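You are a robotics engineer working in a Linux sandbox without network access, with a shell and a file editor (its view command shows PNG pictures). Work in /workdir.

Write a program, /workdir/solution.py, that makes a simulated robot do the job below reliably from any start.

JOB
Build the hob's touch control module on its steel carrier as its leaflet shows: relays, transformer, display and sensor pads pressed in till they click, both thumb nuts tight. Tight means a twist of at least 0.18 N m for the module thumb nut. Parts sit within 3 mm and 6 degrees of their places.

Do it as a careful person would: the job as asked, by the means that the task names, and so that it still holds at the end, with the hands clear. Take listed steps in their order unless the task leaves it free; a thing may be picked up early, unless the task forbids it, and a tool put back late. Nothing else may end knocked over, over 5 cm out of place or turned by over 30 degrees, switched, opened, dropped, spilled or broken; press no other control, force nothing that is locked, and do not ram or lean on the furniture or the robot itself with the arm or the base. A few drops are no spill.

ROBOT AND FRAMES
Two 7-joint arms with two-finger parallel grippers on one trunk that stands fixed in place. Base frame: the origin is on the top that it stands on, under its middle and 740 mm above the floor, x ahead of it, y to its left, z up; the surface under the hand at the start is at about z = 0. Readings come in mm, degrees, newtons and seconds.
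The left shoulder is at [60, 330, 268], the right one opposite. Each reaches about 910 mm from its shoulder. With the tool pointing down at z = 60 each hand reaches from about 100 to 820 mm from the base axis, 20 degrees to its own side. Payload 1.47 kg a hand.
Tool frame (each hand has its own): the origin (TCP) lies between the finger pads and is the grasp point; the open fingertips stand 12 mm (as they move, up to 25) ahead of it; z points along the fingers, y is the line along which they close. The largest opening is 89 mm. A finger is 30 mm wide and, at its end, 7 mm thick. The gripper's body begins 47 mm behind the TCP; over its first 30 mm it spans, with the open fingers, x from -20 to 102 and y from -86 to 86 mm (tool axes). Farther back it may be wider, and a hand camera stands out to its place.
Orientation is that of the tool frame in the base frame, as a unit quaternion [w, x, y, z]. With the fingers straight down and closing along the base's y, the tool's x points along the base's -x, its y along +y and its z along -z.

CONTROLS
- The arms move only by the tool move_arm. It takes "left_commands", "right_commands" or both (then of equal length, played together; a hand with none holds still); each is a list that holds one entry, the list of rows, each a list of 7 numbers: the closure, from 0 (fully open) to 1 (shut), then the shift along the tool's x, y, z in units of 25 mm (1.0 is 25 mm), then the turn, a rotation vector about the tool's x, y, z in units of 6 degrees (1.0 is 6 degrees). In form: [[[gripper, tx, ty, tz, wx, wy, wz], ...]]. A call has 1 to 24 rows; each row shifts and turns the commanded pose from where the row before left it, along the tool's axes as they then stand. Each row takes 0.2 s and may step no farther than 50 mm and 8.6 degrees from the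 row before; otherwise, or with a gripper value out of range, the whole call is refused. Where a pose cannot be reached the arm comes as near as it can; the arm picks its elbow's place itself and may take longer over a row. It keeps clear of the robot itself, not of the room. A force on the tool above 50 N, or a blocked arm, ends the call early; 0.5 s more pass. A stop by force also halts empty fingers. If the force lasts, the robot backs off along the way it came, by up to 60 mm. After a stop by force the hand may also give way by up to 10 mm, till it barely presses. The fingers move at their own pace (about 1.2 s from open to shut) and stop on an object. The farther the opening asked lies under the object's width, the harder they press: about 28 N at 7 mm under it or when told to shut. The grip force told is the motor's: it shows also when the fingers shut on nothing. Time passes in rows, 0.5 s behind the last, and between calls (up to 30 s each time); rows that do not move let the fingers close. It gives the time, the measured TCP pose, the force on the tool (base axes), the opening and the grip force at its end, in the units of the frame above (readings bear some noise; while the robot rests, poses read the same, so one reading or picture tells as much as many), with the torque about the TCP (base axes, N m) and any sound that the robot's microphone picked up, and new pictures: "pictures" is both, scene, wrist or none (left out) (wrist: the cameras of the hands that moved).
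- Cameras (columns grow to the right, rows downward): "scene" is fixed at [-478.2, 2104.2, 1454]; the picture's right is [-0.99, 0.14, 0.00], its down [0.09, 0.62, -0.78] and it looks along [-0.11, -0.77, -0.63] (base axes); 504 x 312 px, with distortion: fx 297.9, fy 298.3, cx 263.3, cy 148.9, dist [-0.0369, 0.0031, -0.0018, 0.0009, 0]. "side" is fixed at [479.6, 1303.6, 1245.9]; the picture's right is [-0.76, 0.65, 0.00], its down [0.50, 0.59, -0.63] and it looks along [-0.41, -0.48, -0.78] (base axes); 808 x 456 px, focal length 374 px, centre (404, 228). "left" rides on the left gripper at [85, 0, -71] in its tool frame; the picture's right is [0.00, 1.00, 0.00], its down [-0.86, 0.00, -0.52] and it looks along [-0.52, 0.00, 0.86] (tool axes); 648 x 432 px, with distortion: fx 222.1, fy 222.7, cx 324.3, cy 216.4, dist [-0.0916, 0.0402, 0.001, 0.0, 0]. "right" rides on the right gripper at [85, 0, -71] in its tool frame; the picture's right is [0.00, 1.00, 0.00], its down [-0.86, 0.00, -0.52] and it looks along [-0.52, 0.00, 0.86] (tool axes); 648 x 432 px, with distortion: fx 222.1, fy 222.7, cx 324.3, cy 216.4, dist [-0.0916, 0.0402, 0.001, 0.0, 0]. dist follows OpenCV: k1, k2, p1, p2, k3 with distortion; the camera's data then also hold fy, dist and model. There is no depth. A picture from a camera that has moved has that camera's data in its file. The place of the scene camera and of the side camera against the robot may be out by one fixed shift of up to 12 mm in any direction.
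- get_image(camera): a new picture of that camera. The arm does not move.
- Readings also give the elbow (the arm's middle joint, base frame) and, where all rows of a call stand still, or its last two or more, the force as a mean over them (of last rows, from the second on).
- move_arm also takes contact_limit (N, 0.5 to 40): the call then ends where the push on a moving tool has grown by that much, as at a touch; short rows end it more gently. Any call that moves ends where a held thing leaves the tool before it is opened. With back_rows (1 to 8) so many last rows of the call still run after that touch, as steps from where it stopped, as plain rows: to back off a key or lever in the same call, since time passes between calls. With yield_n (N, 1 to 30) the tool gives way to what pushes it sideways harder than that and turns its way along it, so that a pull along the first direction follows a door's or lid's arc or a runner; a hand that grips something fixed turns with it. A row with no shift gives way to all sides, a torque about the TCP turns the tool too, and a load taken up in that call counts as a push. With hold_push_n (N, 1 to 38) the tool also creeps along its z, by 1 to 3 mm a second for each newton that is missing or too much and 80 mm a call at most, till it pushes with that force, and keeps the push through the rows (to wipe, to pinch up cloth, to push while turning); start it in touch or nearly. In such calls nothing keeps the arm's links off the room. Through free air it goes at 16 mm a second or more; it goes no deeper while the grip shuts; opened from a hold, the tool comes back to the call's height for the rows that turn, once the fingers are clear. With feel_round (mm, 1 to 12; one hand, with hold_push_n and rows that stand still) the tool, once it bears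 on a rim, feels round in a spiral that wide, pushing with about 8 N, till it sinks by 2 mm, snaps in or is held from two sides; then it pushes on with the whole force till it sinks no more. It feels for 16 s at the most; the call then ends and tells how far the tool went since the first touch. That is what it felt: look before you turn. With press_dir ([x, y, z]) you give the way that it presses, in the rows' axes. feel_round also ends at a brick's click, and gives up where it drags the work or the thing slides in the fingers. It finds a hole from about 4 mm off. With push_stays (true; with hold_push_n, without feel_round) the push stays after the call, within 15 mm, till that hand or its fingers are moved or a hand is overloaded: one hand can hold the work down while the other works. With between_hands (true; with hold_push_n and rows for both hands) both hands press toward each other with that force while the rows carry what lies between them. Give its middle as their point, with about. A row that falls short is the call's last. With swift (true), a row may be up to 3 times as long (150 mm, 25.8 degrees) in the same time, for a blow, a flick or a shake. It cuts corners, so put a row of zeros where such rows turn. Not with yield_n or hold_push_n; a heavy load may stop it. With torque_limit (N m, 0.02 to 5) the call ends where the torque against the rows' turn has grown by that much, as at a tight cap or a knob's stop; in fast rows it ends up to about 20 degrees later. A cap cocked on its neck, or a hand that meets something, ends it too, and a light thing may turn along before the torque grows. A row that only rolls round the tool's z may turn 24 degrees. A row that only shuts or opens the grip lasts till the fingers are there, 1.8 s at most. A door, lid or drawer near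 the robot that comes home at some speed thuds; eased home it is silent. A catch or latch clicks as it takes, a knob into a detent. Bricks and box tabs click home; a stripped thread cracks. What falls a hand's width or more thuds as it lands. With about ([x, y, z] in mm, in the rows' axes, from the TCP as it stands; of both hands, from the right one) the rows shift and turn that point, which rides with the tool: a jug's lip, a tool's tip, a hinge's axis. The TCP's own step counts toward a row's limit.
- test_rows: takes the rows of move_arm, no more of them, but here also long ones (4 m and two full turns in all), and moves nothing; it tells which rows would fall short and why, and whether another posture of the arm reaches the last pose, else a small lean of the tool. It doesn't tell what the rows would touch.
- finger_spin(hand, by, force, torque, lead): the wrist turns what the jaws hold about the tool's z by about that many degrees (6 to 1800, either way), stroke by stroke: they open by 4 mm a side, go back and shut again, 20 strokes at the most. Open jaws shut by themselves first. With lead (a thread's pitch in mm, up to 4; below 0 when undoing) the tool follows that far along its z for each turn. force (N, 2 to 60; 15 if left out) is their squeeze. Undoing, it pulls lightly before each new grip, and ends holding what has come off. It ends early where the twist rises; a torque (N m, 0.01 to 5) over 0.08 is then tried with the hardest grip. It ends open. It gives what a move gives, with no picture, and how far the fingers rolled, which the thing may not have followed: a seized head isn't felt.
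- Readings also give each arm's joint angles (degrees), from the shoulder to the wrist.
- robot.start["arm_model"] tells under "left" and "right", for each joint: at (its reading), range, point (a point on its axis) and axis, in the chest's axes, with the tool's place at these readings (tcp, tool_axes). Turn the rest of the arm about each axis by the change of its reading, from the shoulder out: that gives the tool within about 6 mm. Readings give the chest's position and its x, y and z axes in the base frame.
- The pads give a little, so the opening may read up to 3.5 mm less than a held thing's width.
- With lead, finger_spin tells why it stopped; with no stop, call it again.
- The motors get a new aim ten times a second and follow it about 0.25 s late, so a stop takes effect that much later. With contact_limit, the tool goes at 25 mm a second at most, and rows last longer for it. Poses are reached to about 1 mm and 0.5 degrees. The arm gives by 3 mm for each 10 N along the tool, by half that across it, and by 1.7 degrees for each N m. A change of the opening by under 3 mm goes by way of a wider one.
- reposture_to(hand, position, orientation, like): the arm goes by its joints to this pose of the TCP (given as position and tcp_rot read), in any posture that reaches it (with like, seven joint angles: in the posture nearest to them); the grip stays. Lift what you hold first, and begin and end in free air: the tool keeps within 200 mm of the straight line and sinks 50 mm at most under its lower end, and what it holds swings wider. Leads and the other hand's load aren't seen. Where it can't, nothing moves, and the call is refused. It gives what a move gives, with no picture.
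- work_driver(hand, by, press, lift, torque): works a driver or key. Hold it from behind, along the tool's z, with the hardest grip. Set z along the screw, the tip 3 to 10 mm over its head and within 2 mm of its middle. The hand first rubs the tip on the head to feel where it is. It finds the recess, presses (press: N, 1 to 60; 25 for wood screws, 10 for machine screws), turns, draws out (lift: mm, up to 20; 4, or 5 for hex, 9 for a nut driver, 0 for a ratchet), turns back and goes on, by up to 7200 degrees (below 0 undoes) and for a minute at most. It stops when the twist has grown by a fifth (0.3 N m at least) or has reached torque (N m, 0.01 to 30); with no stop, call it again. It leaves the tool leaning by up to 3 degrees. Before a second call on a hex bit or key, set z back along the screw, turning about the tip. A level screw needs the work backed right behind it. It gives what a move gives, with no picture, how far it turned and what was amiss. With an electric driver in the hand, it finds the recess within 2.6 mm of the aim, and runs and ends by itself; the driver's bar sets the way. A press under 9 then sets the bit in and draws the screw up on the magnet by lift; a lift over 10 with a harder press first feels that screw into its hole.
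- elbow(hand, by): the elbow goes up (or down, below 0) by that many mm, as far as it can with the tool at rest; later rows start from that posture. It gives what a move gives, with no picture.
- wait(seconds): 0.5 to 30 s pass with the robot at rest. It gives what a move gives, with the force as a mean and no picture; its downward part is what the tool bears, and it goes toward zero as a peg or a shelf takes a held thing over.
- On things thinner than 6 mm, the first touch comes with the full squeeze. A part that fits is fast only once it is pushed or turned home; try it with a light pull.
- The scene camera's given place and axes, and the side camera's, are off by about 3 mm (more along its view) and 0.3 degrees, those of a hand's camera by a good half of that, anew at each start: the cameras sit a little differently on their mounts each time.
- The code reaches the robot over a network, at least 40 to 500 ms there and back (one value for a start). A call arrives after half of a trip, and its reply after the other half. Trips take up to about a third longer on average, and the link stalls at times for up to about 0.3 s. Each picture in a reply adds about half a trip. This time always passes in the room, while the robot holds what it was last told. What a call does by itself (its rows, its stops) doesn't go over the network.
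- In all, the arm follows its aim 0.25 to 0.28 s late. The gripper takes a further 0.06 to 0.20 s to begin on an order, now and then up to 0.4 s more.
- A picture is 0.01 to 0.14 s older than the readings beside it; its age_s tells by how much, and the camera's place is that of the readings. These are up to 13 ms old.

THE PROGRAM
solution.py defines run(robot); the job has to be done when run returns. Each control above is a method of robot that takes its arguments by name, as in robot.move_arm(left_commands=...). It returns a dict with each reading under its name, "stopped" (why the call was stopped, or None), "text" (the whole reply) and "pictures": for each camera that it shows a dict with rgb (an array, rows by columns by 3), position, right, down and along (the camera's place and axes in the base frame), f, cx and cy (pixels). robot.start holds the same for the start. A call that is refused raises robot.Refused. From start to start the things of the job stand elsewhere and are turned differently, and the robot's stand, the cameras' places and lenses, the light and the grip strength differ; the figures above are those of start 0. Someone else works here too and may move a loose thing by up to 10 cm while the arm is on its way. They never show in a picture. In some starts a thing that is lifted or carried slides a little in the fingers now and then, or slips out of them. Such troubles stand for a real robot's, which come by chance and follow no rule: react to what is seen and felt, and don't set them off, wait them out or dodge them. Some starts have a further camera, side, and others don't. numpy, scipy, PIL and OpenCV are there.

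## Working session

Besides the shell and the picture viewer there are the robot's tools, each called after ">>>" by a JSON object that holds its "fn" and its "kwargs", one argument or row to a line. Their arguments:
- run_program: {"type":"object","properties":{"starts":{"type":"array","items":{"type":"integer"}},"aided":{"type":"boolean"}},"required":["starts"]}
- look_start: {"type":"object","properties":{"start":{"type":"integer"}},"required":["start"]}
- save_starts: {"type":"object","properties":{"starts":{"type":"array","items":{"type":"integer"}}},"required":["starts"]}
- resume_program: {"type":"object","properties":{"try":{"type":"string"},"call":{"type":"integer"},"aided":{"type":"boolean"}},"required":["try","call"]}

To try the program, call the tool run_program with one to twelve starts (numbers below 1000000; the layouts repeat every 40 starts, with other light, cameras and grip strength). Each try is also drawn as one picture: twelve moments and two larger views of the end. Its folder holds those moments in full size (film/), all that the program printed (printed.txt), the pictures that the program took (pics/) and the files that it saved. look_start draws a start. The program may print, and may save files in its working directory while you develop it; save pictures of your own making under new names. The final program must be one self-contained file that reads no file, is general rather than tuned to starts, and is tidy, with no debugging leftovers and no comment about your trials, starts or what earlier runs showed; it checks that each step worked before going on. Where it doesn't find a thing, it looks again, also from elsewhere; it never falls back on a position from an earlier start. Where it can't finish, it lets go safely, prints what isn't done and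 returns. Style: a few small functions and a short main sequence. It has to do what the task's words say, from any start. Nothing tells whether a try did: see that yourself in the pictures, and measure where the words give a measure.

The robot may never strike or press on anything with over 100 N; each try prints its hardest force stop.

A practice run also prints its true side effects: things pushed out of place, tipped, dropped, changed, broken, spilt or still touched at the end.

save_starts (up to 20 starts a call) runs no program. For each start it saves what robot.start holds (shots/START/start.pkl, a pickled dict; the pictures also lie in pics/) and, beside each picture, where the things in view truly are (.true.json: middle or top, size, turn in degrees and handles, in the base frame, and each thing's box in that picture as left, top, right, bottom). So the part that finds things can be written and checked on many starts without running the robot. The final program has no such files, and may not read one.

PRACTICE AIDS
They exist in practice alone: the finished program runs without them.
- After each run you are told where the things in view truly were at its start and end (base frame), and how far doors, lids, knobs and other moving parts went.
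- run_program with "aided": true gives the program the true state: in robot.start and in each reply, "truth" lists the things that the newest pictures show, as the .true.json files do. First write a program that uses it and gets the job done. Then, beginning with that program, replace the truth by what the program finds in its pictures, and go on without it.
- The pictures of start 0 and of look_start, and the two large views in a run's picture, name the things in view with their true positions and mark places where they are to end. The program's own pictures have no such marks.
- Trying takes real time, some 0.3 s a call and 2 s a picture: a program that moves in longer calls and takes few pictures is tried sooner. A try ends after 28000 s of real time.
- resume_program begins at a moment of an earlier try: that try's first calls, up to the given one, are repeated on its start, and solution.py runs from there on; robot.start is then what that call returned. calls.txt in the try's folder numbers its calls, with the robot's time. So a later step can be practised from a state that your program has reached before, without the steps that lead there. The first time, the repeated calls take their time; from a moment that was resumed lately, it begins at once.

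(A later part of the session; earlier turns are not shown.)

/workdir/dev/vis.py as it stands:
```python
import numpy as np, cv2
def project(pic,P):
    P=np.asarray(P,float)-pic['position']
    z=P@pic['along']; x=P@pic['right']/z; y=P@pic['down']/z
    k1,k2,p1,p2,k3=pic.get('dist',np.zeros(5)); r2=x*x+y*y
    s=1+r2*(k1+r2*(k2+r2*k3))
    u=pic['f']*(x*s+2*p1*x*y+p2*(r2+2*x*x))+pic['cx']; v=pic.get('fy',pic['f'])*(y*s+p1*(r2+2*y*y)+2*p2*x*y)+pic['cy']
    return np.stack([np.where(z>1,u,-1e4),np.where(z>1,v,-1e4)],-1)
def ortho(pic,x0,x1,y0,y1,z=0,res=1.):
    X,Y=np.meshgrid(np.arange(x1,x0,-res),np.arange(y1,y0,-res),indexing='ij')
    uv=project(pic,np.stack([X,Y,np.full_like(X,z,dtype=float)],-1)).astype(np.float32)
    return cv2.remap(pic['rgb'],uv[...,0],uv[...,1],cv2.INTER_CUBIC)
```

View /tmp/m.png

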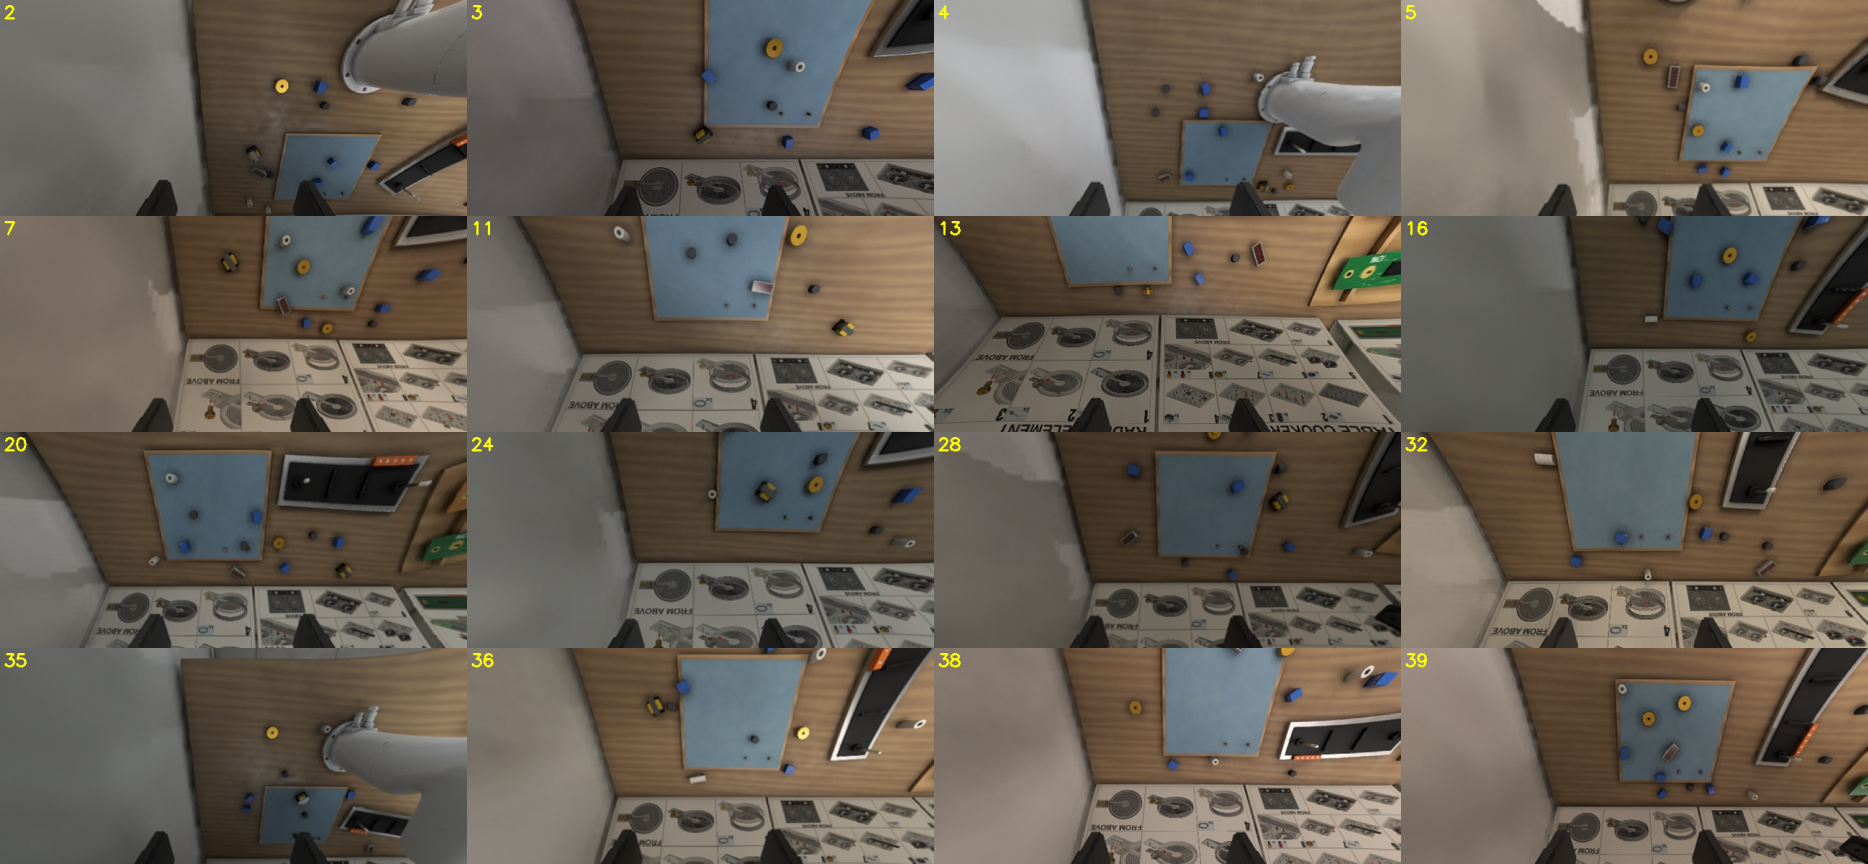

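```bash
cd /workdir
cat > dev/kin.py <<'E'
import numpy as np, cv2, pickle, os, time
from scipy.spatial.transform import Rotation as Rot
np.set_printoptions(precision=2,suppress=True,linewidth=150)
def quat_R(q): return Rot.from_quat([q[1],q[2],q[3],q[0]]).as_matrix()
def R_quat(R):
    x,y,z,w=Rot.from_matrix(R).as_quat(); return [float(w),float(x),float(y),float(z)]
def rz(d): return Rot.from_euler('z',d,degrees=True).as_matrix()
def ry(d): return Rot.from_euler('y',d,degrees=True).as_matrix()
def rx(d): return Rot.from_euler('x',d,degrees=True).as_matrix()
DOWN=np.diag([-1.,1,-1])
CAM_T=np.array([85.,0,-71])
def tool(yaw,lean=0): return rz(yaw)@ry(lean)@DOWN

class Chain:
    def __init__(s,start,h):
        m=start['arm_model'][h]
        c=np.array(start['chest position'])
        s.q0=np.array(m['at']); s.lim=np.array(m['range']); s.ax=np.array(m['axis']); s.ax/=np.linalg.norm(s.ax,axis=1)[:,None]
        s.pt=np.array(m['point'])+c; s.tcp=np.array(m['tcp'])+c; s.R=np.array(m['tool_axes']).T
        s.K=np.cross(np.eye(3),s.ax[:,None])
    def fk(s,q):
        a=np.radians(q-s.q0)[...,None,None]
        Rs=np.eye(3)+np.sin(a)*s.K+(1-np.cos(a))*(s.K@s.K)
        R=np.broadcast_to(np.eye(3),(len(q),3,3));t=np.zeros((len(q),3));P=[];A=[]
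        for i in range(7):
            P.append(R@s.pt[i]+t);A.append(R@s.ax[i])
            R=R@Rs[:,i]; t=P[-1]-R@s.pt[i]
        return R@s.tcp+t,R@s.R,np.stack(P,1),np.stack(A,1)
    def seeds(s,p,R):
        w=p-R[:,2]*247-s.pt[0]
        az=np.degrees(np.arctan2(w[1],w[0]))*np.sign(s.ax[0,2])
        return np.array([[az-sw,j2,sw,130,j5,j6,0] for sw in (0,-30,30,-60,60,-90,90) for j2 in (-30,0,35) for j5,j6 in ((0,60),(0,-50),(90,60),(-90,60))],float)
    def ik(s,p,R,q):
        for it in range(25):
            pc,Rc,P,A=s.fk(q)
            e=np.hstack([(p-pc)/300,Rot.from_matrix(R@Rc.transpose(0,2,1)).as_rotvec()])
            J=np.concatenate([np.cross(A,pc[:,None]-P)/300,A],2)
            d=np.degrees((J@np.linalg.solve(J.transpose(0,2,1)@J+1e-3*np.eye(6),e[...,None]))[...,0])
            q=q+d/np.maximum(1,np.abs(d).max(1,keepdims=True)/40)
            if np.abs(e).max()<1e-3: break
        return q,np.abs(e).max(1)<3e-3
E
cat > dev/base.py <<'E'
from kin import *
def box_pts(lo,hi): return np.array([[x,y,z] for x in (lo[0],hi[0]) for y in (lo[1],hi[1]) for z in (lo[2],hi[2])],float)
HAND=np.vstack([box_pts((-15,-52,-47),(15,52,15)),box_pts((-20,-86,-77),(102,86,-47)),box_pts((-45,-60,-170),(45,60,-77))])
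class Bot:
    def __init__(s,robot,wall=-490,front=528):
        s.r=robot; s.last=robot.start; s.n=0; s.wall=wall; s.front=front
        st=robot.start if 'arm_model' in robot.start else pickle.load(open('/workdir/shots/0/start.pkl','rb'))
        s.kin={h:Chain(st,h) for h in ('left','right')}
        s.aim={h:s.pose(h) for h in s.kin}
        s.grip={h:(0. if s.last[h+'_finger_gap']>85 else (1. if s.last[h+'_grasp_force']>3 else 1-s.last[h+'_finger_gap']/89)) for h in s.kin}
    def pose(s,h): return np.array(s.last[h+'_position'],float),quat_R(s.last[h+'_tcp_rot'])
    def q(s,h): return np.array(s.last[h+'_joint angles'])
    def room(s,X):
        return np.minimum(X[...,1]-s.wall,(s.front+0.51*np.minimum(X[...,2],380)-X[...,0])*.89)
    def cost(s,h,q):
        k=s.kin[h]; p,R,P,A=k.fk(q)
        B=np.stack([P[:,3],(P[:,3]+P[:,5])/2,P[:,5],P[:,6]],1); r=np.array([125,85,95,50])
        c=np.minimum((s.room(B)-r).min(1),(B[...,2]-r-20).min(1))
        c=np.minimum(c,(np.linalg.norm(B[...,:2],axis=-1)-r-30).min(1))
        c=np.minimum(c,s.room(p[:,None]+HAND@R.transpose(0,2,1)).min(1))
        m=np.minimum(q-k.lim[:,0],k.lim[:,1]-q).min(1)
        return c,m,np.maximum(0,40-c)/10+np.maximum(0,25-m)/5+np.maximum(0,32-np.abs(q[:,5]))/10+(600-P[:,3,2])/100+np.abs(q[:,4])/100+np.abs(q[:,2])/200
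    def posture(s,h,p,R,low=None):
        k=s.kin[h]
        q,ok=k.ik(p,R,np.vstack([k.seeds(p,R),s.q(h)])); q=(q+180)%360-180
        c,m,cost=s.cost(h,q); ok&=(c>0)&(m>4)
        if low is not None:
            q2,ok2=k.ik(np.array(low,float),R,q); c,m,cost2=s.cost(h,q2); ok&=ok2&(c>0)&(m>4); cost=cost+cost2
        cost=cost+np.abs(q-s.q(h)).sum(1)/300
        if not ok.any(): return None
        return q[np.argmin(np.where(ok,cost,1e9))]
    def path_ok(s,h,qa,qb):
        Q=np.linspace(qa,qb,25); p,R,P,A=s.kin[h].fk(Q); z=(p[:,None]+HAND@R.transpose(0,2,1))[...,2].min(1)
        return s.cost(h,Q)[0][1:].min()>-5 and z.min()>min(90,z[0]-3,z[-1]-3)
    def go(s,h,p,R,low=None):
        p=np.array(p,float); q=s.posture(h,p,R,low)
        if q is None: print('no posture',h,p); return False
        way=[q]
        if not s.path_ok(h,s.q(h),q):
            rng=np.random.default_rng(0)
            for i in range(200):
                v=(s.q(h)+q)/2+rng.normal(size=7)*(5+i/5)
                if s.cost(h,v[None])[1][0]>5 and s.path_ok(h,s.q(h),v) and s.path_ok(h,v,q): way=[v,q]; break
            else: print('no way',h,p); return False
        for v in way:
            pv,Rv=(p,R) if v is q else [a[0] for a in s.kin[h].fk(v[None])[:2]]
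            try: s.last=s.r.reposture_to(hand=h,position=[float(x) for x in pv],orientation=R_quat(Rv),like=[float(x) for x in v])
            except s.r.Refused as e: print('refused',e); return False
            s.aim[h]=(pv,Rv)
            if s.last['stopped']: print('STOP',s.last['stopped']); s.aim[h]=s.pose(h); return False
            if np.abs(s.q(h)-v).max()>10: print('other posture',v,s.q(h))
        return True
    def rows(s,h,p,R,grip,step=45,turn=8):
        p0,R0=s.aim[h]
        rv=Rot.from_matrix(R0.T@R).as_rotvec(degrees=True)
        n=max(1,int(np.ceil(max(np.linalg.norm(p-p0)/step,np.linalg.norm(rv)/turn))))
        out=[];Rk=R0
        for k in range(n):
            out.append([grip,*(Rk.T@(p-p0)/n/25),*(rv/n/6)])
            Rk=Rk@Rot.from_rotvec(rv/n,degrees=True).as_matrix()
        return [[float(v) for v in r] for r in out]
    def call(s,h,rows,**kw):
        s.last=s.r.move_arm(**{h+'_commands':[rows]},**kw)
        if s.last['stopped'] or 'hold_push_n' in kw or 'yield_n' in kw: s.aim[h]=s.pose(h)
        return s.last
    def err(s,h,p,R):
        pc,Rc=s.pose(h); return pc-p,Rot.from_matrix(Rc@R.T).as_rotvec(degrees=True)
    def move(s,h,p,R=None,grip=None,step=30,turn=8,hold=1,**kw):
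        if R is None: R=s.aim[h][1]
        p=np.array(p,float)
        if grip is not None: s.grip[h]=float(grip)
        rows=s.rows(h,p,R,s.grip[h],step,turn)+[[s.grip[h],0,0,0,0,0,0]]*hold
        s.aim[h]=(p,R)
        for i in range(0,len(rows),24):
            r=s.call(h,rows[i:i+24],**kw)
            if r['stopped']: break
        e=s.err(h,p,R)
        if np.linalg.norm(e[0])>3 and not r['stopped']: print('off by',*e,[l for l in r['text'].split('\n') if 'reach' in l])
        return r
    def fine(s,h,p,R=None,tol=.35,n=5):
        if R is None: R=s.aim[h][1]
        for i in range(n):
            e,w=s.err(h,p,R)
            if np.abs(e).max()<tol: break
            s.move(h,s.aim[h][0]-e*.8)
        return s.err(h,p,R)
    def jaw(s,h,gap):
        s.grip[h]=float(np.clip(1-gap/89,0,1)); return s.call(h,[[s.grip[h],0,0,0,0,0,0]])
    def wait(s,t): s.last=s.r.wait(seconds=t); return s.last
    def snap(s,cam,name=None):
        r=s.r.get_image(camera=cam); pic=r['pictures'][cam]
        s.n+=1; s.truth=r.get('truth')
        d={k:v for k,v in s.last.items() if k!='pictures'}; d['pic']=pic; d['truth']=r.get('truth'); d['cam']=cam
        pickle.dump(d,open(f'{name or s.n}.pkl','wb'))
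        return pic
    def show(s,h,tag=''):
        r=s.last
        known=('t:','left_','right_','chest','left joints','right joints')
        print(tag,r['t'],np.array(r[h+'_position']),'F',r[h+'_wrist_force'],'T',r[h+'_torque'],'gap',r[h+'_finger_gap'],r[h+'_grasp_force'],[l for l in r['text'].split('\n') if not l.startswith(known)])
E
cat > solution.py <<'E'
import sys; sys.path.insert(0,'/workdir/dev')
from base import *
def run(robot):
    b=Bot(robot)
    h='left'
    # boards from several sides
    for k,(c,yaw,z) in enumerate([((320,430),90,110),((320,430),180,110),((320,430),270,110),((420,430),270,110),((420,430),180,130),((420,430),90,110),((370,430),45,150)]):
        R=tool(yaw,15); p=np.array([*c,z])-R[:,0]*[35,35,0]
        if b.go(h,p,R): b.snap(h,f'board{k}')
    # carrier
    for k,(c,yaw,z,lean) in enumerate([((366,106),74,130,15),((366,106),164,130,15),((366,106),254,130,15),((270,135),254,110,30),((440,85),100,110,0),((300,200),100,80,55)]):
        R=tool(yaw,lean); p=np.array([*c,z])-R[:,0]*[35,35,0]
        if b.go(h,p,R): b.snap(h,f'carrier{k}')
    b.move(h,b.aim[h][0]+[0,0,60])
    # finger tips on the table at several gaps
    b.go(h,[190,200,110],tool(90),low=[190,200,20])
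    for g in (89,60,40,25,10,0):
        b.jaw(h,g); b.move(h,[190,200,36]); b.move(h,[190,200,5],step=3,contact_limit=3); b.show(h,f'touch {g}')
        b.move(h,[190,200,45]); b.snap(h,f'gap{g}')
    b.move(h,[190,200,120])
E
```

```text
(no output)
```

>>> {"fn": "run_program", "kwargs": {
  "starts": [0],
  "aided": true
}}

```text
start 0: the program ran to its end; ended at 81 s after 59 calls; force stops 1, the hardest at 50 N; side effects: none; picture: runs/007_start0/film.png
truly, at the start (base frame, mm): module carrier middle [366.0, 106.0, 37.0], turned 164.0 degrees; brown power board middle [319.0, 430.0, 28.0], turned -89.0 degrees; green touch board middle [429.0, 432.0, 29.0], turned -89.0 degrees; white spacer middle [347.0, 254.0, 15.0], turned 169.0 degrees; white spacer middle [302.0, -295.0, 15.0], turned 32.0 degrees; blue relay middle [179.0, -171.0, 10.0], turned -115.0 degrees; blue relay middle [440.0, -340.0, 10.0], turned -56.0 degrees; blue relay middle [223.0, -17.0, 8.0], turned -161.0 degrees; small transformer middle [308.0, -40.0, 21.0], turned 69.0 degrees; digit display middle [277.0, -128.0, 16.0], turned -79.0 degrees; sensor pad middle [188.0, 4.0, 8.0], turned -71.0 degrees; sensor pad middle [459.0, -202.0, 8.0], turned -55.0 degrees; sensor pad middle [485.0, -36.0, 8.0], turned 101.0 degrees; module thumb nut middle [457.0, -91.0, 8.0], turned 168.0 degrees; module thumb nut middle [376.0, -21.0, 7.0], turned 13.0 degrees; leaflet middle [625.0, -267.0, 133.0], turned -90.0 degrees
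truly, at the end (base frame, mm): module carrier middle [366.0, 106.0, 37.0], turned 164.0 degrees; brown power board middle [319.0, 430.0, 28.0], turned -89.0 degrees; green touch board middle [429.0, 432.0, 29.0], turned -89.0 degrees; white spacer middle [347.0, 254.0, 15.0], turned 169.0 degrees; white spacer middle [302.0, -295.0, 15.0], turned 32.0 degrees; blue relay middle [440.0, -340.0, 10.0], turned -56.0 degrees; blue relay middle [223.0, -17.0, 8.0], turned -161.0 degrees; small transformer middle [308.0, -40.0, 21.0], turned 69.0 degrees; digit display middle [277.0, -128.0, 16.0], turned -79.0 degrees; sensor pad middle [459.0, -202.0, 8.0], turned -55.0 degrees; sensor pad middle [485.0, -36.0, 8.0], turned 101.0 degrees; module thumb nut middle [457.0, -91.0, 8.0], turned 168.0 degrees; module thumb nut middle [376.0, -21.0, 7.0], turned 13.0 degrees; leaflet middle [625.0, -267.0, 133.0], turned -90.0 degrees; kit board with a blue mat middle [334.0, -160.0, 11.0], turned -90.0 degrees; ribbed kit board middle [379.0, 431.0, 12.0], turned -89.0 degrees
other posture [ 47.07  -1.69   2.5  139.88 -13.98  55.53  56.26] [ 57.8  -1.6  -8.3 139.8 -14.2  55.6  56.5]
other posture [ 29.29   2.55   0.09 135.21  -0.    42.25 -50.63] [ 45.2   2.6 -15.9 135.4   1.2  41.9 -51.4]
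STOP stopped (left hand): the force on the tool passed its limit at 50 N (the readings are from after the stop); the commanded pose is now the measured one
touch 89 50.4 [190.4 199.5  12. ] F [-0.2, -0.4, 1.8] T [-0.01, 0.0, 0.01] gap 88.7 0.4 ['stops so far: 1, the hardest at 50 N', "stopped in row 10 (left hand): the force on the tool changed by as much as was asked; the commanded pose now lies on the row's line, as far along as the tool got"]
touch 60 56.5 [190.3 200.6  21.1] F [-0.7, -0.5, 0.3] T [-0.04, 0.04, 0.0] gap 59.8 0.0 ['stops so far: 1, the hardest at 50 N', "stopped in row 7 (left hand): the force on the tool changed by as much as was asked; the commanded pose now lies on the row's line, as far along as the tool got"]
touch 40 62.1 [189.8 200.4  24.2] F [0.3, -0.6, 1.0] T [-0.02, -0.01, 0.05] gap 40.3 0.3 ['stops so far: 1, the hardest at 50 N', "stopped in row 6 (left hand): the force on the tool changed by as much as was asked; the commanded pose now lies on the row's line, as far along as the tool got"]
touch 25 67.5 [190.1 199.6  25.1] F [-1.2, 0.1, 2.0] T [-0.03, 0.01, 0.0] gap 24.8 0.1 ['stops so far: 1, the hardest at 50 N', "stopped in row 5 (left hand): the force on the tool changed by as much as was asked; the commanded pose now lies on the row's line, as far along as the tool got"]
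touch 10 72.9 [189.3 199.6  25.2] F [-0.2, -0.4, 1.7] T [-0.01, -0.01, -0.05] gap 10.1 0.0 ['stops so far: 1, the hardest at 50 N', "stopped in row 6 (left hand): the force on the tool changed by as much as was asked; the commanded pose now lies on the row's line, as far along as the tool got"]
touch 0 78.6 [189.8 199.3  24.4] F [0.1, -0.2, 1.3] T [0.02, -0.02, -0.02] gap 0.1 22.7 ['stops so far: 1, the hardest at 50 N', "stopped in row 6 (left hand): the force on the tool changed by as much as was asked; the commanded pose now lies on the row's line, as far along as the tool got"]
```

```bash
cd /workdir && python3 - <<'E'
import pickle,cv2,numpy as np,glob
ims=[]
for n in ['board0','board3','carrier0','carrier1','carrier2','carrier3','carrier4','carrier5','gap25']:
    try: d=pickle.load(open(f'runs/007_start0/{n}.pkl','rb'))
    except Exception as e: print(n,'missing'); continue
    i=np.ascontiguousarray(d['pic']['rgb'][...,::-1]); cv2.putText(i,n,(5,425),0,0.8,(0,0,255),2); ims.append(i); print(n,d['left_position'],d['t'])
while len(ims)%3: ims.append(ims[0]*0)
cv2.imwrite('/tmp/m.png',np.vstack([np.hstack(ims[i:i+3]) for i in range(0,len(ims),3)]))
E
sed -n 22,32p runs/007_start0/calls.txt
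```

```text
board0 [319.8, 464.0, 110.0] 2.2
board3 [419.9, 396.5, 109.8] 13.1
carrier0 [375.3, 138.0, 129.8] 24.7
carrier1 [333.4, 115.2, 129.9] 28.5
carrier2 [356.5, 73.5, 130.0] 31.2
carrier3 [261.6, 106.1, 110.3] 32.8
carrier4 [433.9, 119.7, 109.5] 38.7
carrier5 missing
gap25 [189.2, 200.5, 46.1] 68.5
22 32.9 s get_image
23 35.7 s reposture_to
24 38.7 s reposture_to
25 38.8 s get_image
26 40.5 s reposture_to
27 41.7 s move_arm
28 45.4 s reposture_to
29 46.2 s move_arm
30 47.7 s move_arm
31 50.4 s move_arm
32 51.7 s move_arm
```

View /tmp/m.png

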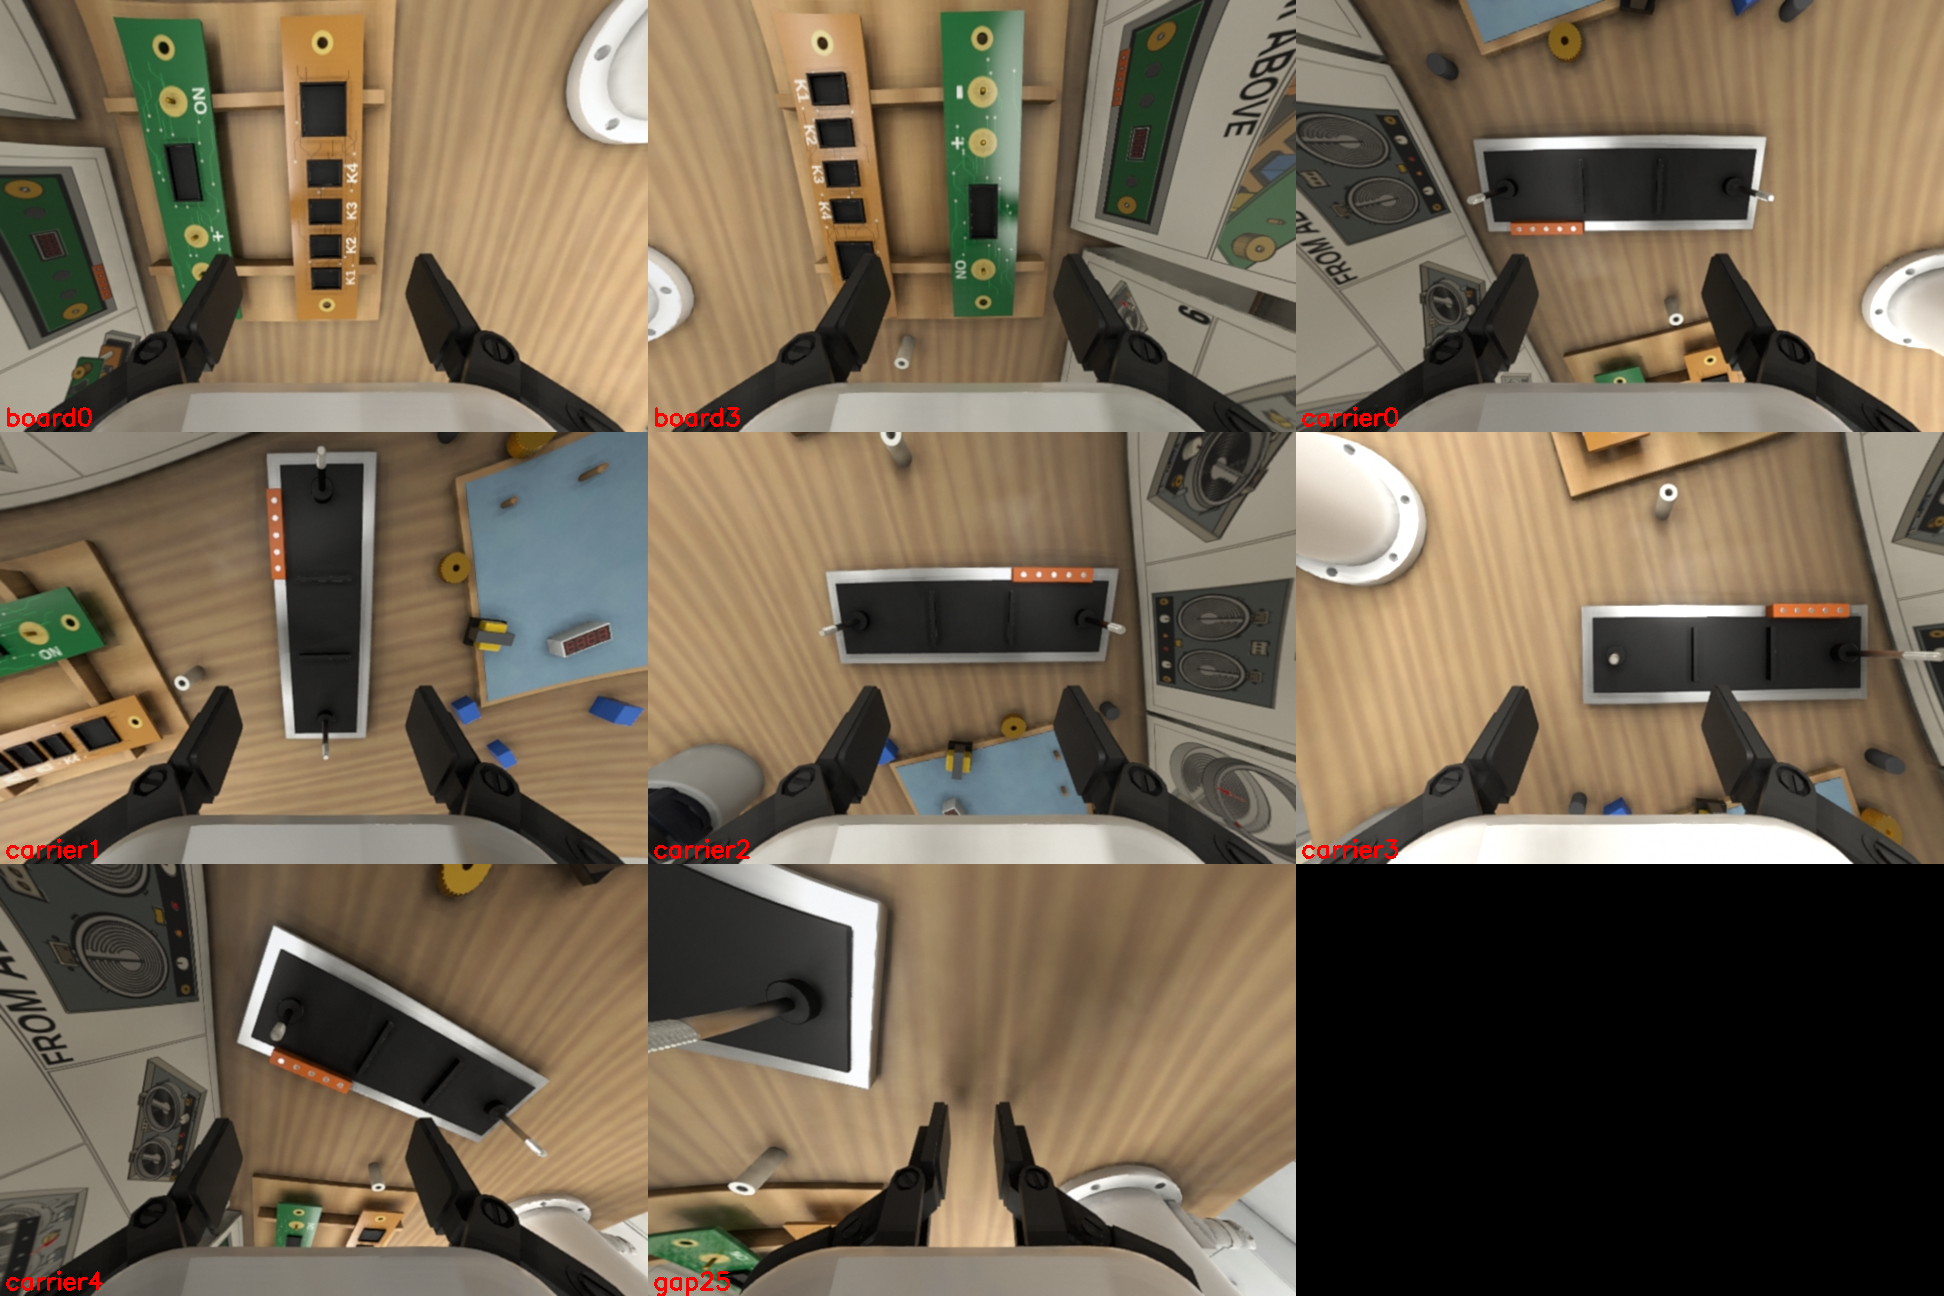

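```bash
cd /workdir
cat >> dev/vis.py <<'E'
def rect(pic,p,yaw,hx,hy,z,res=.25,grid=10):
    X,Y=np.meshgrid(np.arange(-hx,hx,res),np.arange(hy,-hy,-res))
    c,s=np.cos(np.radians(yaw)),np.sin(np.radians(yaw))
    uv=project(pic,np.stack([p[0]+c*X-s*Y,p[1]+s*X+c*Y,np.full_like(X,z,dtype=float)],-1)).astype(np.float32)
    im=np.ascontiguousarray(cv2.remap(pic['rgb'],uv[...,0],uv[...,1],cv2.INTER_CUBIC)[...,::-1])
    if grid:
        for x in np.arange(-hx//grid*grid,hx,grid):
            for y in np.arange(-hy//grid*grid,hy,grid): cv2.circle(im,(int((x+hx)/res),int((hy-y)/res)),1 if x*y else 2,(255,0,255),-1)
    return im
E
python3 - <<'E'
import sys; sys.path.insert(0,'/workdir/dev')
from vis import *; import pickle
L=lambda n: pickle.load(open(f'/workdir/runs/007_start0/{n}.pkl','rb'))['pic']
ims=[rect(L('board1'),(319,430),-89,140,35,26,.16),rect(L('board4'),(429,432),-89,140,35,26,.16),rect(L('carrier2'),(366,106),164,140,50,10,.16)]
cv2.imwrite('/tmp/m.png',np.vstack(ims))
E
```

```text
(no output)
```

View /tmp/m.png

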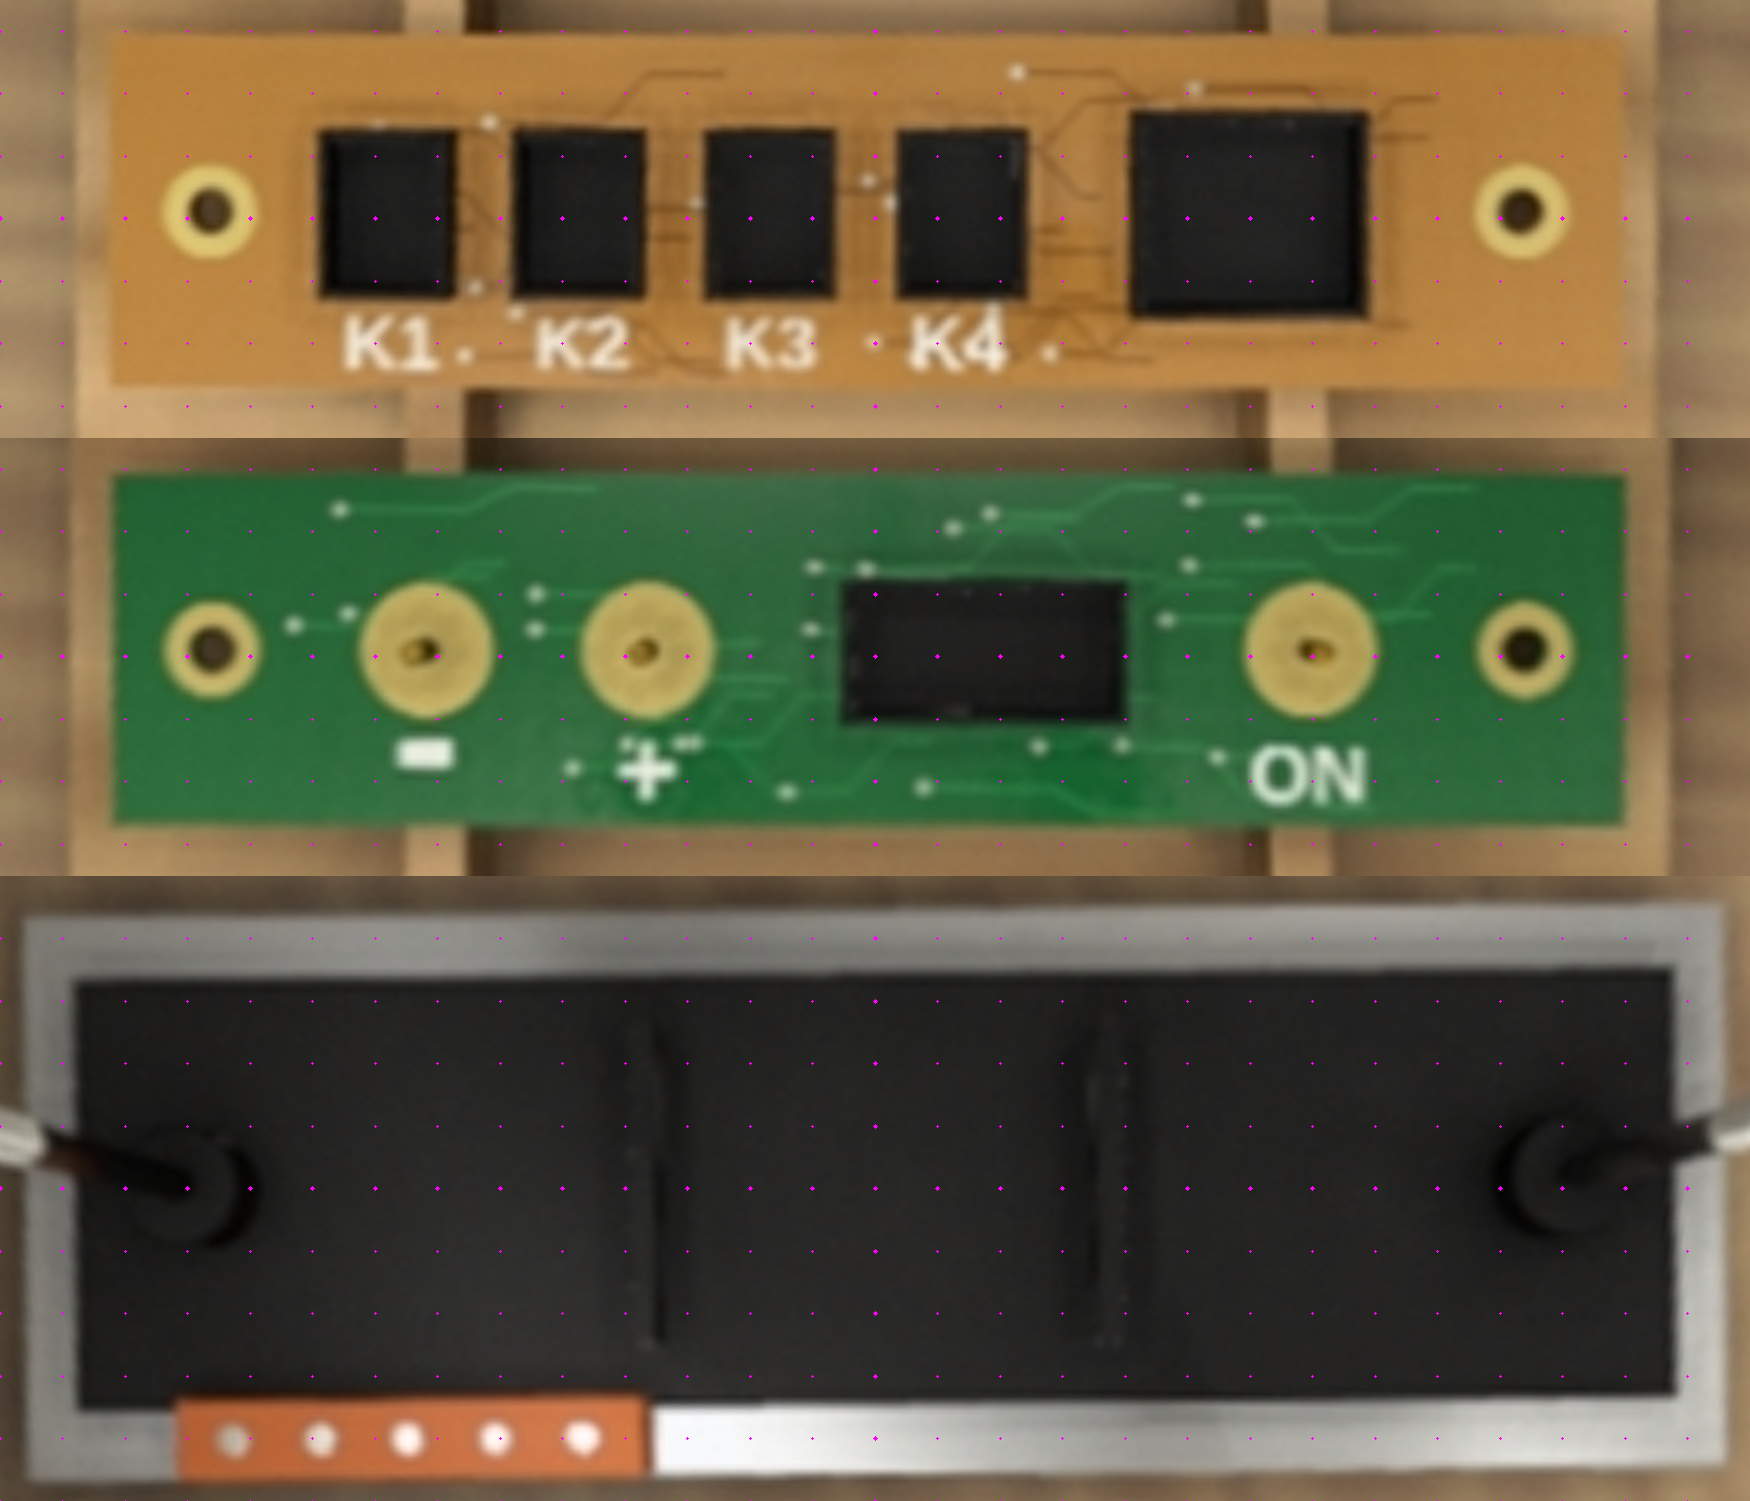

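```bash
cd /workdir && cat > dev/edge.py <<'E'
from kin import *
from scipy.optimize import least_squares
def box(size,at=(0,0,0)):
    """centre x,y and bottom z"""
    return np.array([[x,y,z] for x in (-.5,.5) for y in (-.5,.5) for z in (0,1)])*size+at
def drum(d,h,at=(0,0,0),n=24):
    a=np.arange(n)*2*np.pi/n
    return np.array([[np.cos(t)/2,np.sin(t)/2,z] for t in a for z in ((0,1) if h else (0,))])*(d*1.004,d*1.004,h)+at
def frame(p,R=np.eye(3)):
    T=np.eye(4);T[:3,:3]=R;T[:3,3]=p;return T
def apply(T,X): return X@T[:3,:3].T+T[:3,3]
def nudge(v): return frame(v[:3],Rot.from_rotvec(v[3:6],degrees=True).as_matrix())
def tip(g): return np.sqrt(55**2-((g-16)/2)**2)-29.7
def fingers(g):
    t=tip(g)
    out=[]
    for s in (-1,1):
        out.append(box((32,13,48),(0,s*(g/2+5.5),t-47)))
        out.append(box((36,70,40),(0,s*(g/2+35),t-75)))
    return out+[box((124,172,30),(41,0,-77))]
class View:
    def __init__(s,d,mount=np.zeros(6)):
        pic=d['pic']; h=d['cam']; s.pic=pic; s.img=pic['rgb'].astype(np.float32)
        R=np.stack([pic['right'],pic['down'],pic['along']],1); u,_,vt=np.linalg.svd(R)
        s.T0=frame(pic['position'],u@vt); s.set(mount)
        s.tool=frame(d[h+'_position'],quat_R(d[h+'_tcp_rot'])); s.gap=d[h+'_finger_gap']
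        s.K=np.array([[pic['f'],0,pic['cx']],[0,pic['fy'],pic['cy']],[0,0,1]]); s.dist=np.array(pic['dist'],float)
    def set(s,m): s.T=s.T0@nudge(m); s.c=s.T[:3,3]
    def project(s,X):
        C=(X-s.c)@s.T[:3,:3]; xy=C[...,:2]/np.maximum(C[...,2:],1); r2=np.minimum((xy**2).sum(-1,keepdims=True),9)
        k1,k2,p1,p2,k3=s.dist
        xy=xy*(1+r2*(k1+r2*(k2+r2*k3))+2*(xy@[p2,p1])[...,None])+r2*[p2,p1]
        return xy*[s.K[0,0],s.K[1,1]]+s.K[:2,2]
    def rays(s,uv):
        xy=cv2.undistortPointsIter(np.asarray(uv,float).reshape(-1,1,2),s.K,s.dist,None,None,(3,40,1e-6))[:,0]
        return np.c_[xy,np.ones(len(xy))]@s.T[:3,:3].T
    def sample(s,uv,img=None):
        uv=uv.astype(np.float32); return cv2.remap(s.img if img is None else img,uv[...,0],uv[...,1],cv2.INTER_CUBIC,borderMode=cv2.BORDER_REPLICATE)
def hidden(c,X,T,solids,grow=0.):
    Ti=np.linalg.inv(T); o=apply(Ti,c); D=apply(Ti,X)-o; D=np.where(np.abs(D)<1e-9,1e-9,D)
    out=np.zeros(len(X),bool)
    for V in solids:
        a,b=(V.min(0)-grow-o)/D,(V.max(0)+grow-o)/D
        t0,t1=np.minimum(a,b).max(1),np.maximum(a,b).min(1)
        out|=(t0<t1)&(t0<.998)&(t1>0)
    return out
def outline(view,T,solids,blockers=()):
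    """samples: (solid k, i, j, share)"""
    S=[]
    for k,V in enumerate(solids):
        uv=view.project(apply(T,V)); h=cv2.convexHull(uv.astype(np.float32),returnPoints=False)[:,0]
        for i,j in zip(h,np.roll(h,-1)):
            L=np.linalg.norm(uv[i]-uv[j]); n=int(np.clip(L/3,1,25)); m=min(.5,1.5/max(L,.1))
            if L>.8: S+=[(k,i,j,f) for f in (np.linspace(m,1-m,n) if n>1 else [.5])]
    S=np.array(S); off=np.cumsum([0]+[len(V) for V in solids]); A=np.vstack(solids)
    k=S[:,0].astype(int); i=off[k]+S[:,1].astype(int); j=off[k]+S[:,2].astype(int); f=S[:,3:]
    X=apply(T,A[i]*(1-f)+A[j]*f); uv=view.project(X)
    t=view.project(X+1e-3*(A[j]-A[i])@T[:3,:3].T)-uv; t/=np.linalg.norm(t,axis=1,keepdims=True)
    n=np.c_[t[:,1],-t[:,0]]
    ok=(uv>4).all(1)&(uv<np.array(view.img.shape[1::-1])-5).all(1)&~hidden(view.c,X,view.tool,fingers(view.gap),1)
    for m,V in enumerate(solids):
        if np.ptp(V[:,2])>0: ok&=~(hidden(view.c,X,T,[V],-.1)&(k!=m))
    for Tb,sol in blockers: ok&=~hidden(view.c,X,Tb,sol,.5)
    return i[ok],j[ok],f[ok],uv[ok],n[ok],k[ok]
def edges(view,uv,n,reach):
    s=np.arange(-reach-1,reach+1.01,.25)
    P=view.sample(uv[:,None]+s[:,None]*n[:,None]); G=np.linalg.norm(P[:,4:]-P[:,:-4],axis=2); s=s[2:-2]
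    peak=(G[:,1:-1]>=G[:,:-2])&(G[:,1:-1]>G[:,2:])
    m=np.argmax(peak*G[:,1:-1]*np.exp(-.5*(s[1:-1]/reach)**2),1)+1; r=np.arange(len(G))
    a,b,c=G[r,m-1],G[r,m],G[r,m+1]
    return s[m]+.25*np.clip((a-c)/np.minimum(2*(a-2*b+c),-1e-6),-1,1), b*peak.any(1)
def draw(view,T,solids,im=None,scale=3,col=(0,0,255),blockers=()):
    if im is None: im=cv2.resize(view.pic['rgb'][...,::-1],None,fx=scale,fy=scale,interpolation=cv2.INTER_CUBIC)
    for u in outline(view,T,solids,blockers)[3]: cv2.circle(im,tuple(np.round((u+.5)*scale-.5).astype(int)),1,col,-1)
    return im
E
cat > dev/calib1.py <<'E'
import sys; sys.path.insert(0,'/workdir/dev')
from edge import *
L=lambda n: pickle.load(open(f'/workdir/runs/007_start0/{n}.pkl','rb'))
views=[View(L(f'board{k}')) for k in range(7)]+[View(L(f'carrier{k}')) for k in range(5)]
P=dict(t=2,hx=104,ring=15,hole=7,k1=-75,k2=-45,k3=-15,k4=15,tx=60,sx=20.6,sy=26.6,sh=5,p1=-70,p2=-35,p3=70,dx=18,dh=4,pd=22,gl=240,gw=56,
       cl=270,cw=90,ch=8,il=250,iw=68,ih=3,ox=-72,oy=-39,ol=72,ow=12,oh=12,sp=104,sd=6,sz=58,st=74,
       ax=319,ay=430,az=26,aw=-89,bx=429,by=432,bz=26,bw=-89,cx=366,cy=106,cyaw=164,m0=0,m1=0,m2=0,m3=0,m4=0,m5=0,du=0,dv=0,df=0)
fixed=['t','st']+sys.argv[1:]
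def models(P):
    g=type('P',(),P)
    rings=[drum(d,0,(s*g.hx,0,0)) for s in (-1,1) for d in (g.ring,)]
    plate=box((g.gl,g.gw,g.t),(0,0,-g.t))
    A=[plate]+rings+[box((g.sx,g.sy,g.sh),(x,0,0)) for x in (g.k1,g.k2,g.k3,g.k4)]+[box((g.sx+16,g.sy+6,g.sh),(g.tx,0,0))]
    B=[plate]+rings+[drum(g.pd,0,(x,0,0)) for x in (g.p1,g.p2,g.p3)]+[box((g.sx+24,g.sy-4,g.dh),(g.dx,0,0))]
    C=[box((g.cl,g.cw,0),(0,0,g.ch)),box((g.il,g.iw,g.ih),(0,0,g.ch)),box((g.ol,g.ow,g.oh),(g.ox,g.oy,g.ch))]+[drum(g.sd,g.st-g.sz,(s*g.sp,0,g.sz)) for s in (-1,1)]
    return [(frame((g.ax,g.ay,g.az),rz(g.aw)),A,views[:7]),(frame((g.bx,g.by,g.bz),rz(g.bw)),B,views[:7]),(frame((g.cx,g.cy,0),rz(g.cyaw)),C,views[7:])]
def setcam(P):
    for v in views:
        v.set(np.array([P[f'm{i}'] for i in range(6)])); v.K[0,2]=v.pic['cx']+P['du']; v.K[1,2]=v.pic['cy']+P['dv']; v.K[0,0]=v.pic['f']+P['df']; v.K[1,1]=v.pic['fy']+P['df']
keys=[k for k in P if k not in fixed]; x0=np.array([P[k] for k in keys],float)
for reach in (4,3,2,2,1.5,1.5):
    setcam(P); obs=[]
    for m,(T,S,vs) in enumerate(models(P)):
        for v in vs:
            i,j,f,uv,n,k=outline(v,T,S)
            if len(i)==0: continue
            d,g=edges(v,uv,n,reach); ok=g>10
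            obs.append((m,v,i[ok],j[ok],f[ok],(uv+d[:,None]*n)[ok],n[ok]))
    def res(x,split=False):
        Q=dict(P,**dict(zip(keys,x))); setcam(Q); M=[apply(T,np.vstack(S)) for T,S,_ in models(Q)]
        r=[((v.project(M[m][i]*(1-f)+M[m][j]*f)-uv)*n).sum(1) for m,v,i,j,f,uv,n in obs]
        return r if split else np.concatenate(r+[(x-x0)*.05])
    r=least_squares(res,[P[k] for k in keys],loss='cauchy',f_scale=.1*reach+.1,max_nfev=25); P.update(zip(keys,r.x))
print({k:round(float(v),2) for k,v in P.items()}); print(np.array([np.median(np.abs(a)) for a in res(r.x,True)]))
M=models(P)
im=draw(views[1],*M[0][:2]); draw(views[1],*M[1][:2],im=im); im2=draw(views[11],*M[2][:2])
cv2.imwrite('/tmp/m.png',np.vstack([im[:700,400:1600],im2[150:950,600:1800]]))
E
python3 dev/calib1.py; python3 dev/calib1.py du dv df
```

```text
{'t': 2.0, 'hx': 104.0, 'ring': 15.0, 'hole': 7.0, 'k1': -75.0, 'k2': -45.0, 'k3': -15.0, 'k4': 15.0, 'tx': 60.0, 'sx': 20.6, 'sy': 26.6, 'sh': 5.0, 'p1': -70.0, 'p2': -35.0, 'p3': 70.0, 'dx': 18.0, 'dh': 4.0, 'pd': 22.0, 'gl': 240.0, 'gw': 56.0, 'cl': 270.0, 'cw': 90.0, 'ch': 8.0, 'il': 250.0, 'iw': 68.0, 'ih': 3.0, 'ox': -72.0, 'oy': -39.0, 'ol': 72.0, 'ow': 12.0, 'oh': 12.0, 'sp': 104.0, 'sd': 6.0, 'sz': 58.0, 'st': 74.0, 'ax': 319.0, 'ay': 430.0, 'az': 26.0, 'aw': -89.0, 'bx': 429.0, 'by': 432.0, 'bz': 26.0, 'bw': -89.0, 'cx': 366.0, 'cy': 106.0, 'cyaw': 164.0, 'm0': 0.0, 'm1': 0.0, 'm2': 0.0, 'm3': 0.0, 'm4': 0.0, 'm5': 0.0, 'du': 0.0, 'dv': 0.0, 'df': 0.0}
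[]
{'t': 2.0, 'hx': 104.0, 'ring': 15.0, 'hole': 7.0, 'k1': -75.0, 'k2': -45.0, 'k3': -15.0, 'k4': 15.0, 'tx': 60.0, 'sx': 20.6, 'sy': 26.6, 'sh': 5.0, 'p1': -70.0, 'p2': -35.0, 'p3': 70.0, 'dx': 18.0, 'dh': 4.0, 'pd': 22.0, 'gl': 240.0, 'gw': 56.0, 'cl': 270.0, 'cw': 90.0, 'ch': 8.0, 'il': 250.0, 'iw': 68.0, 'ih': 3.0, 'ox': -72.0, 'oy': -39.0, 'ol': 72.0, 'ow': 12.0, 'oh': 12.0, 'sp': 104.0, 'sd': 6.0, 'sz': 58.0, 'st': 74.0, 'ax': 319.0, 'ay': 430.0, 'az': 26.0, 'aw': -89.0, 'bx': 429.0, 'by': 432.0, 'bz': 26.0, 'bw': -89.0, 'cx': 366.0, 'cy': 106.0, 'cyaw': 164.0, 'm0': 0.0, 'm1': 0.0, 'm2': 0.0, 'm3': 0.0, 'm4': 0.0, 'm5': 0.0, 'du': 0.0, 'dv': 0.0, 'df': 0.0}
[]
```

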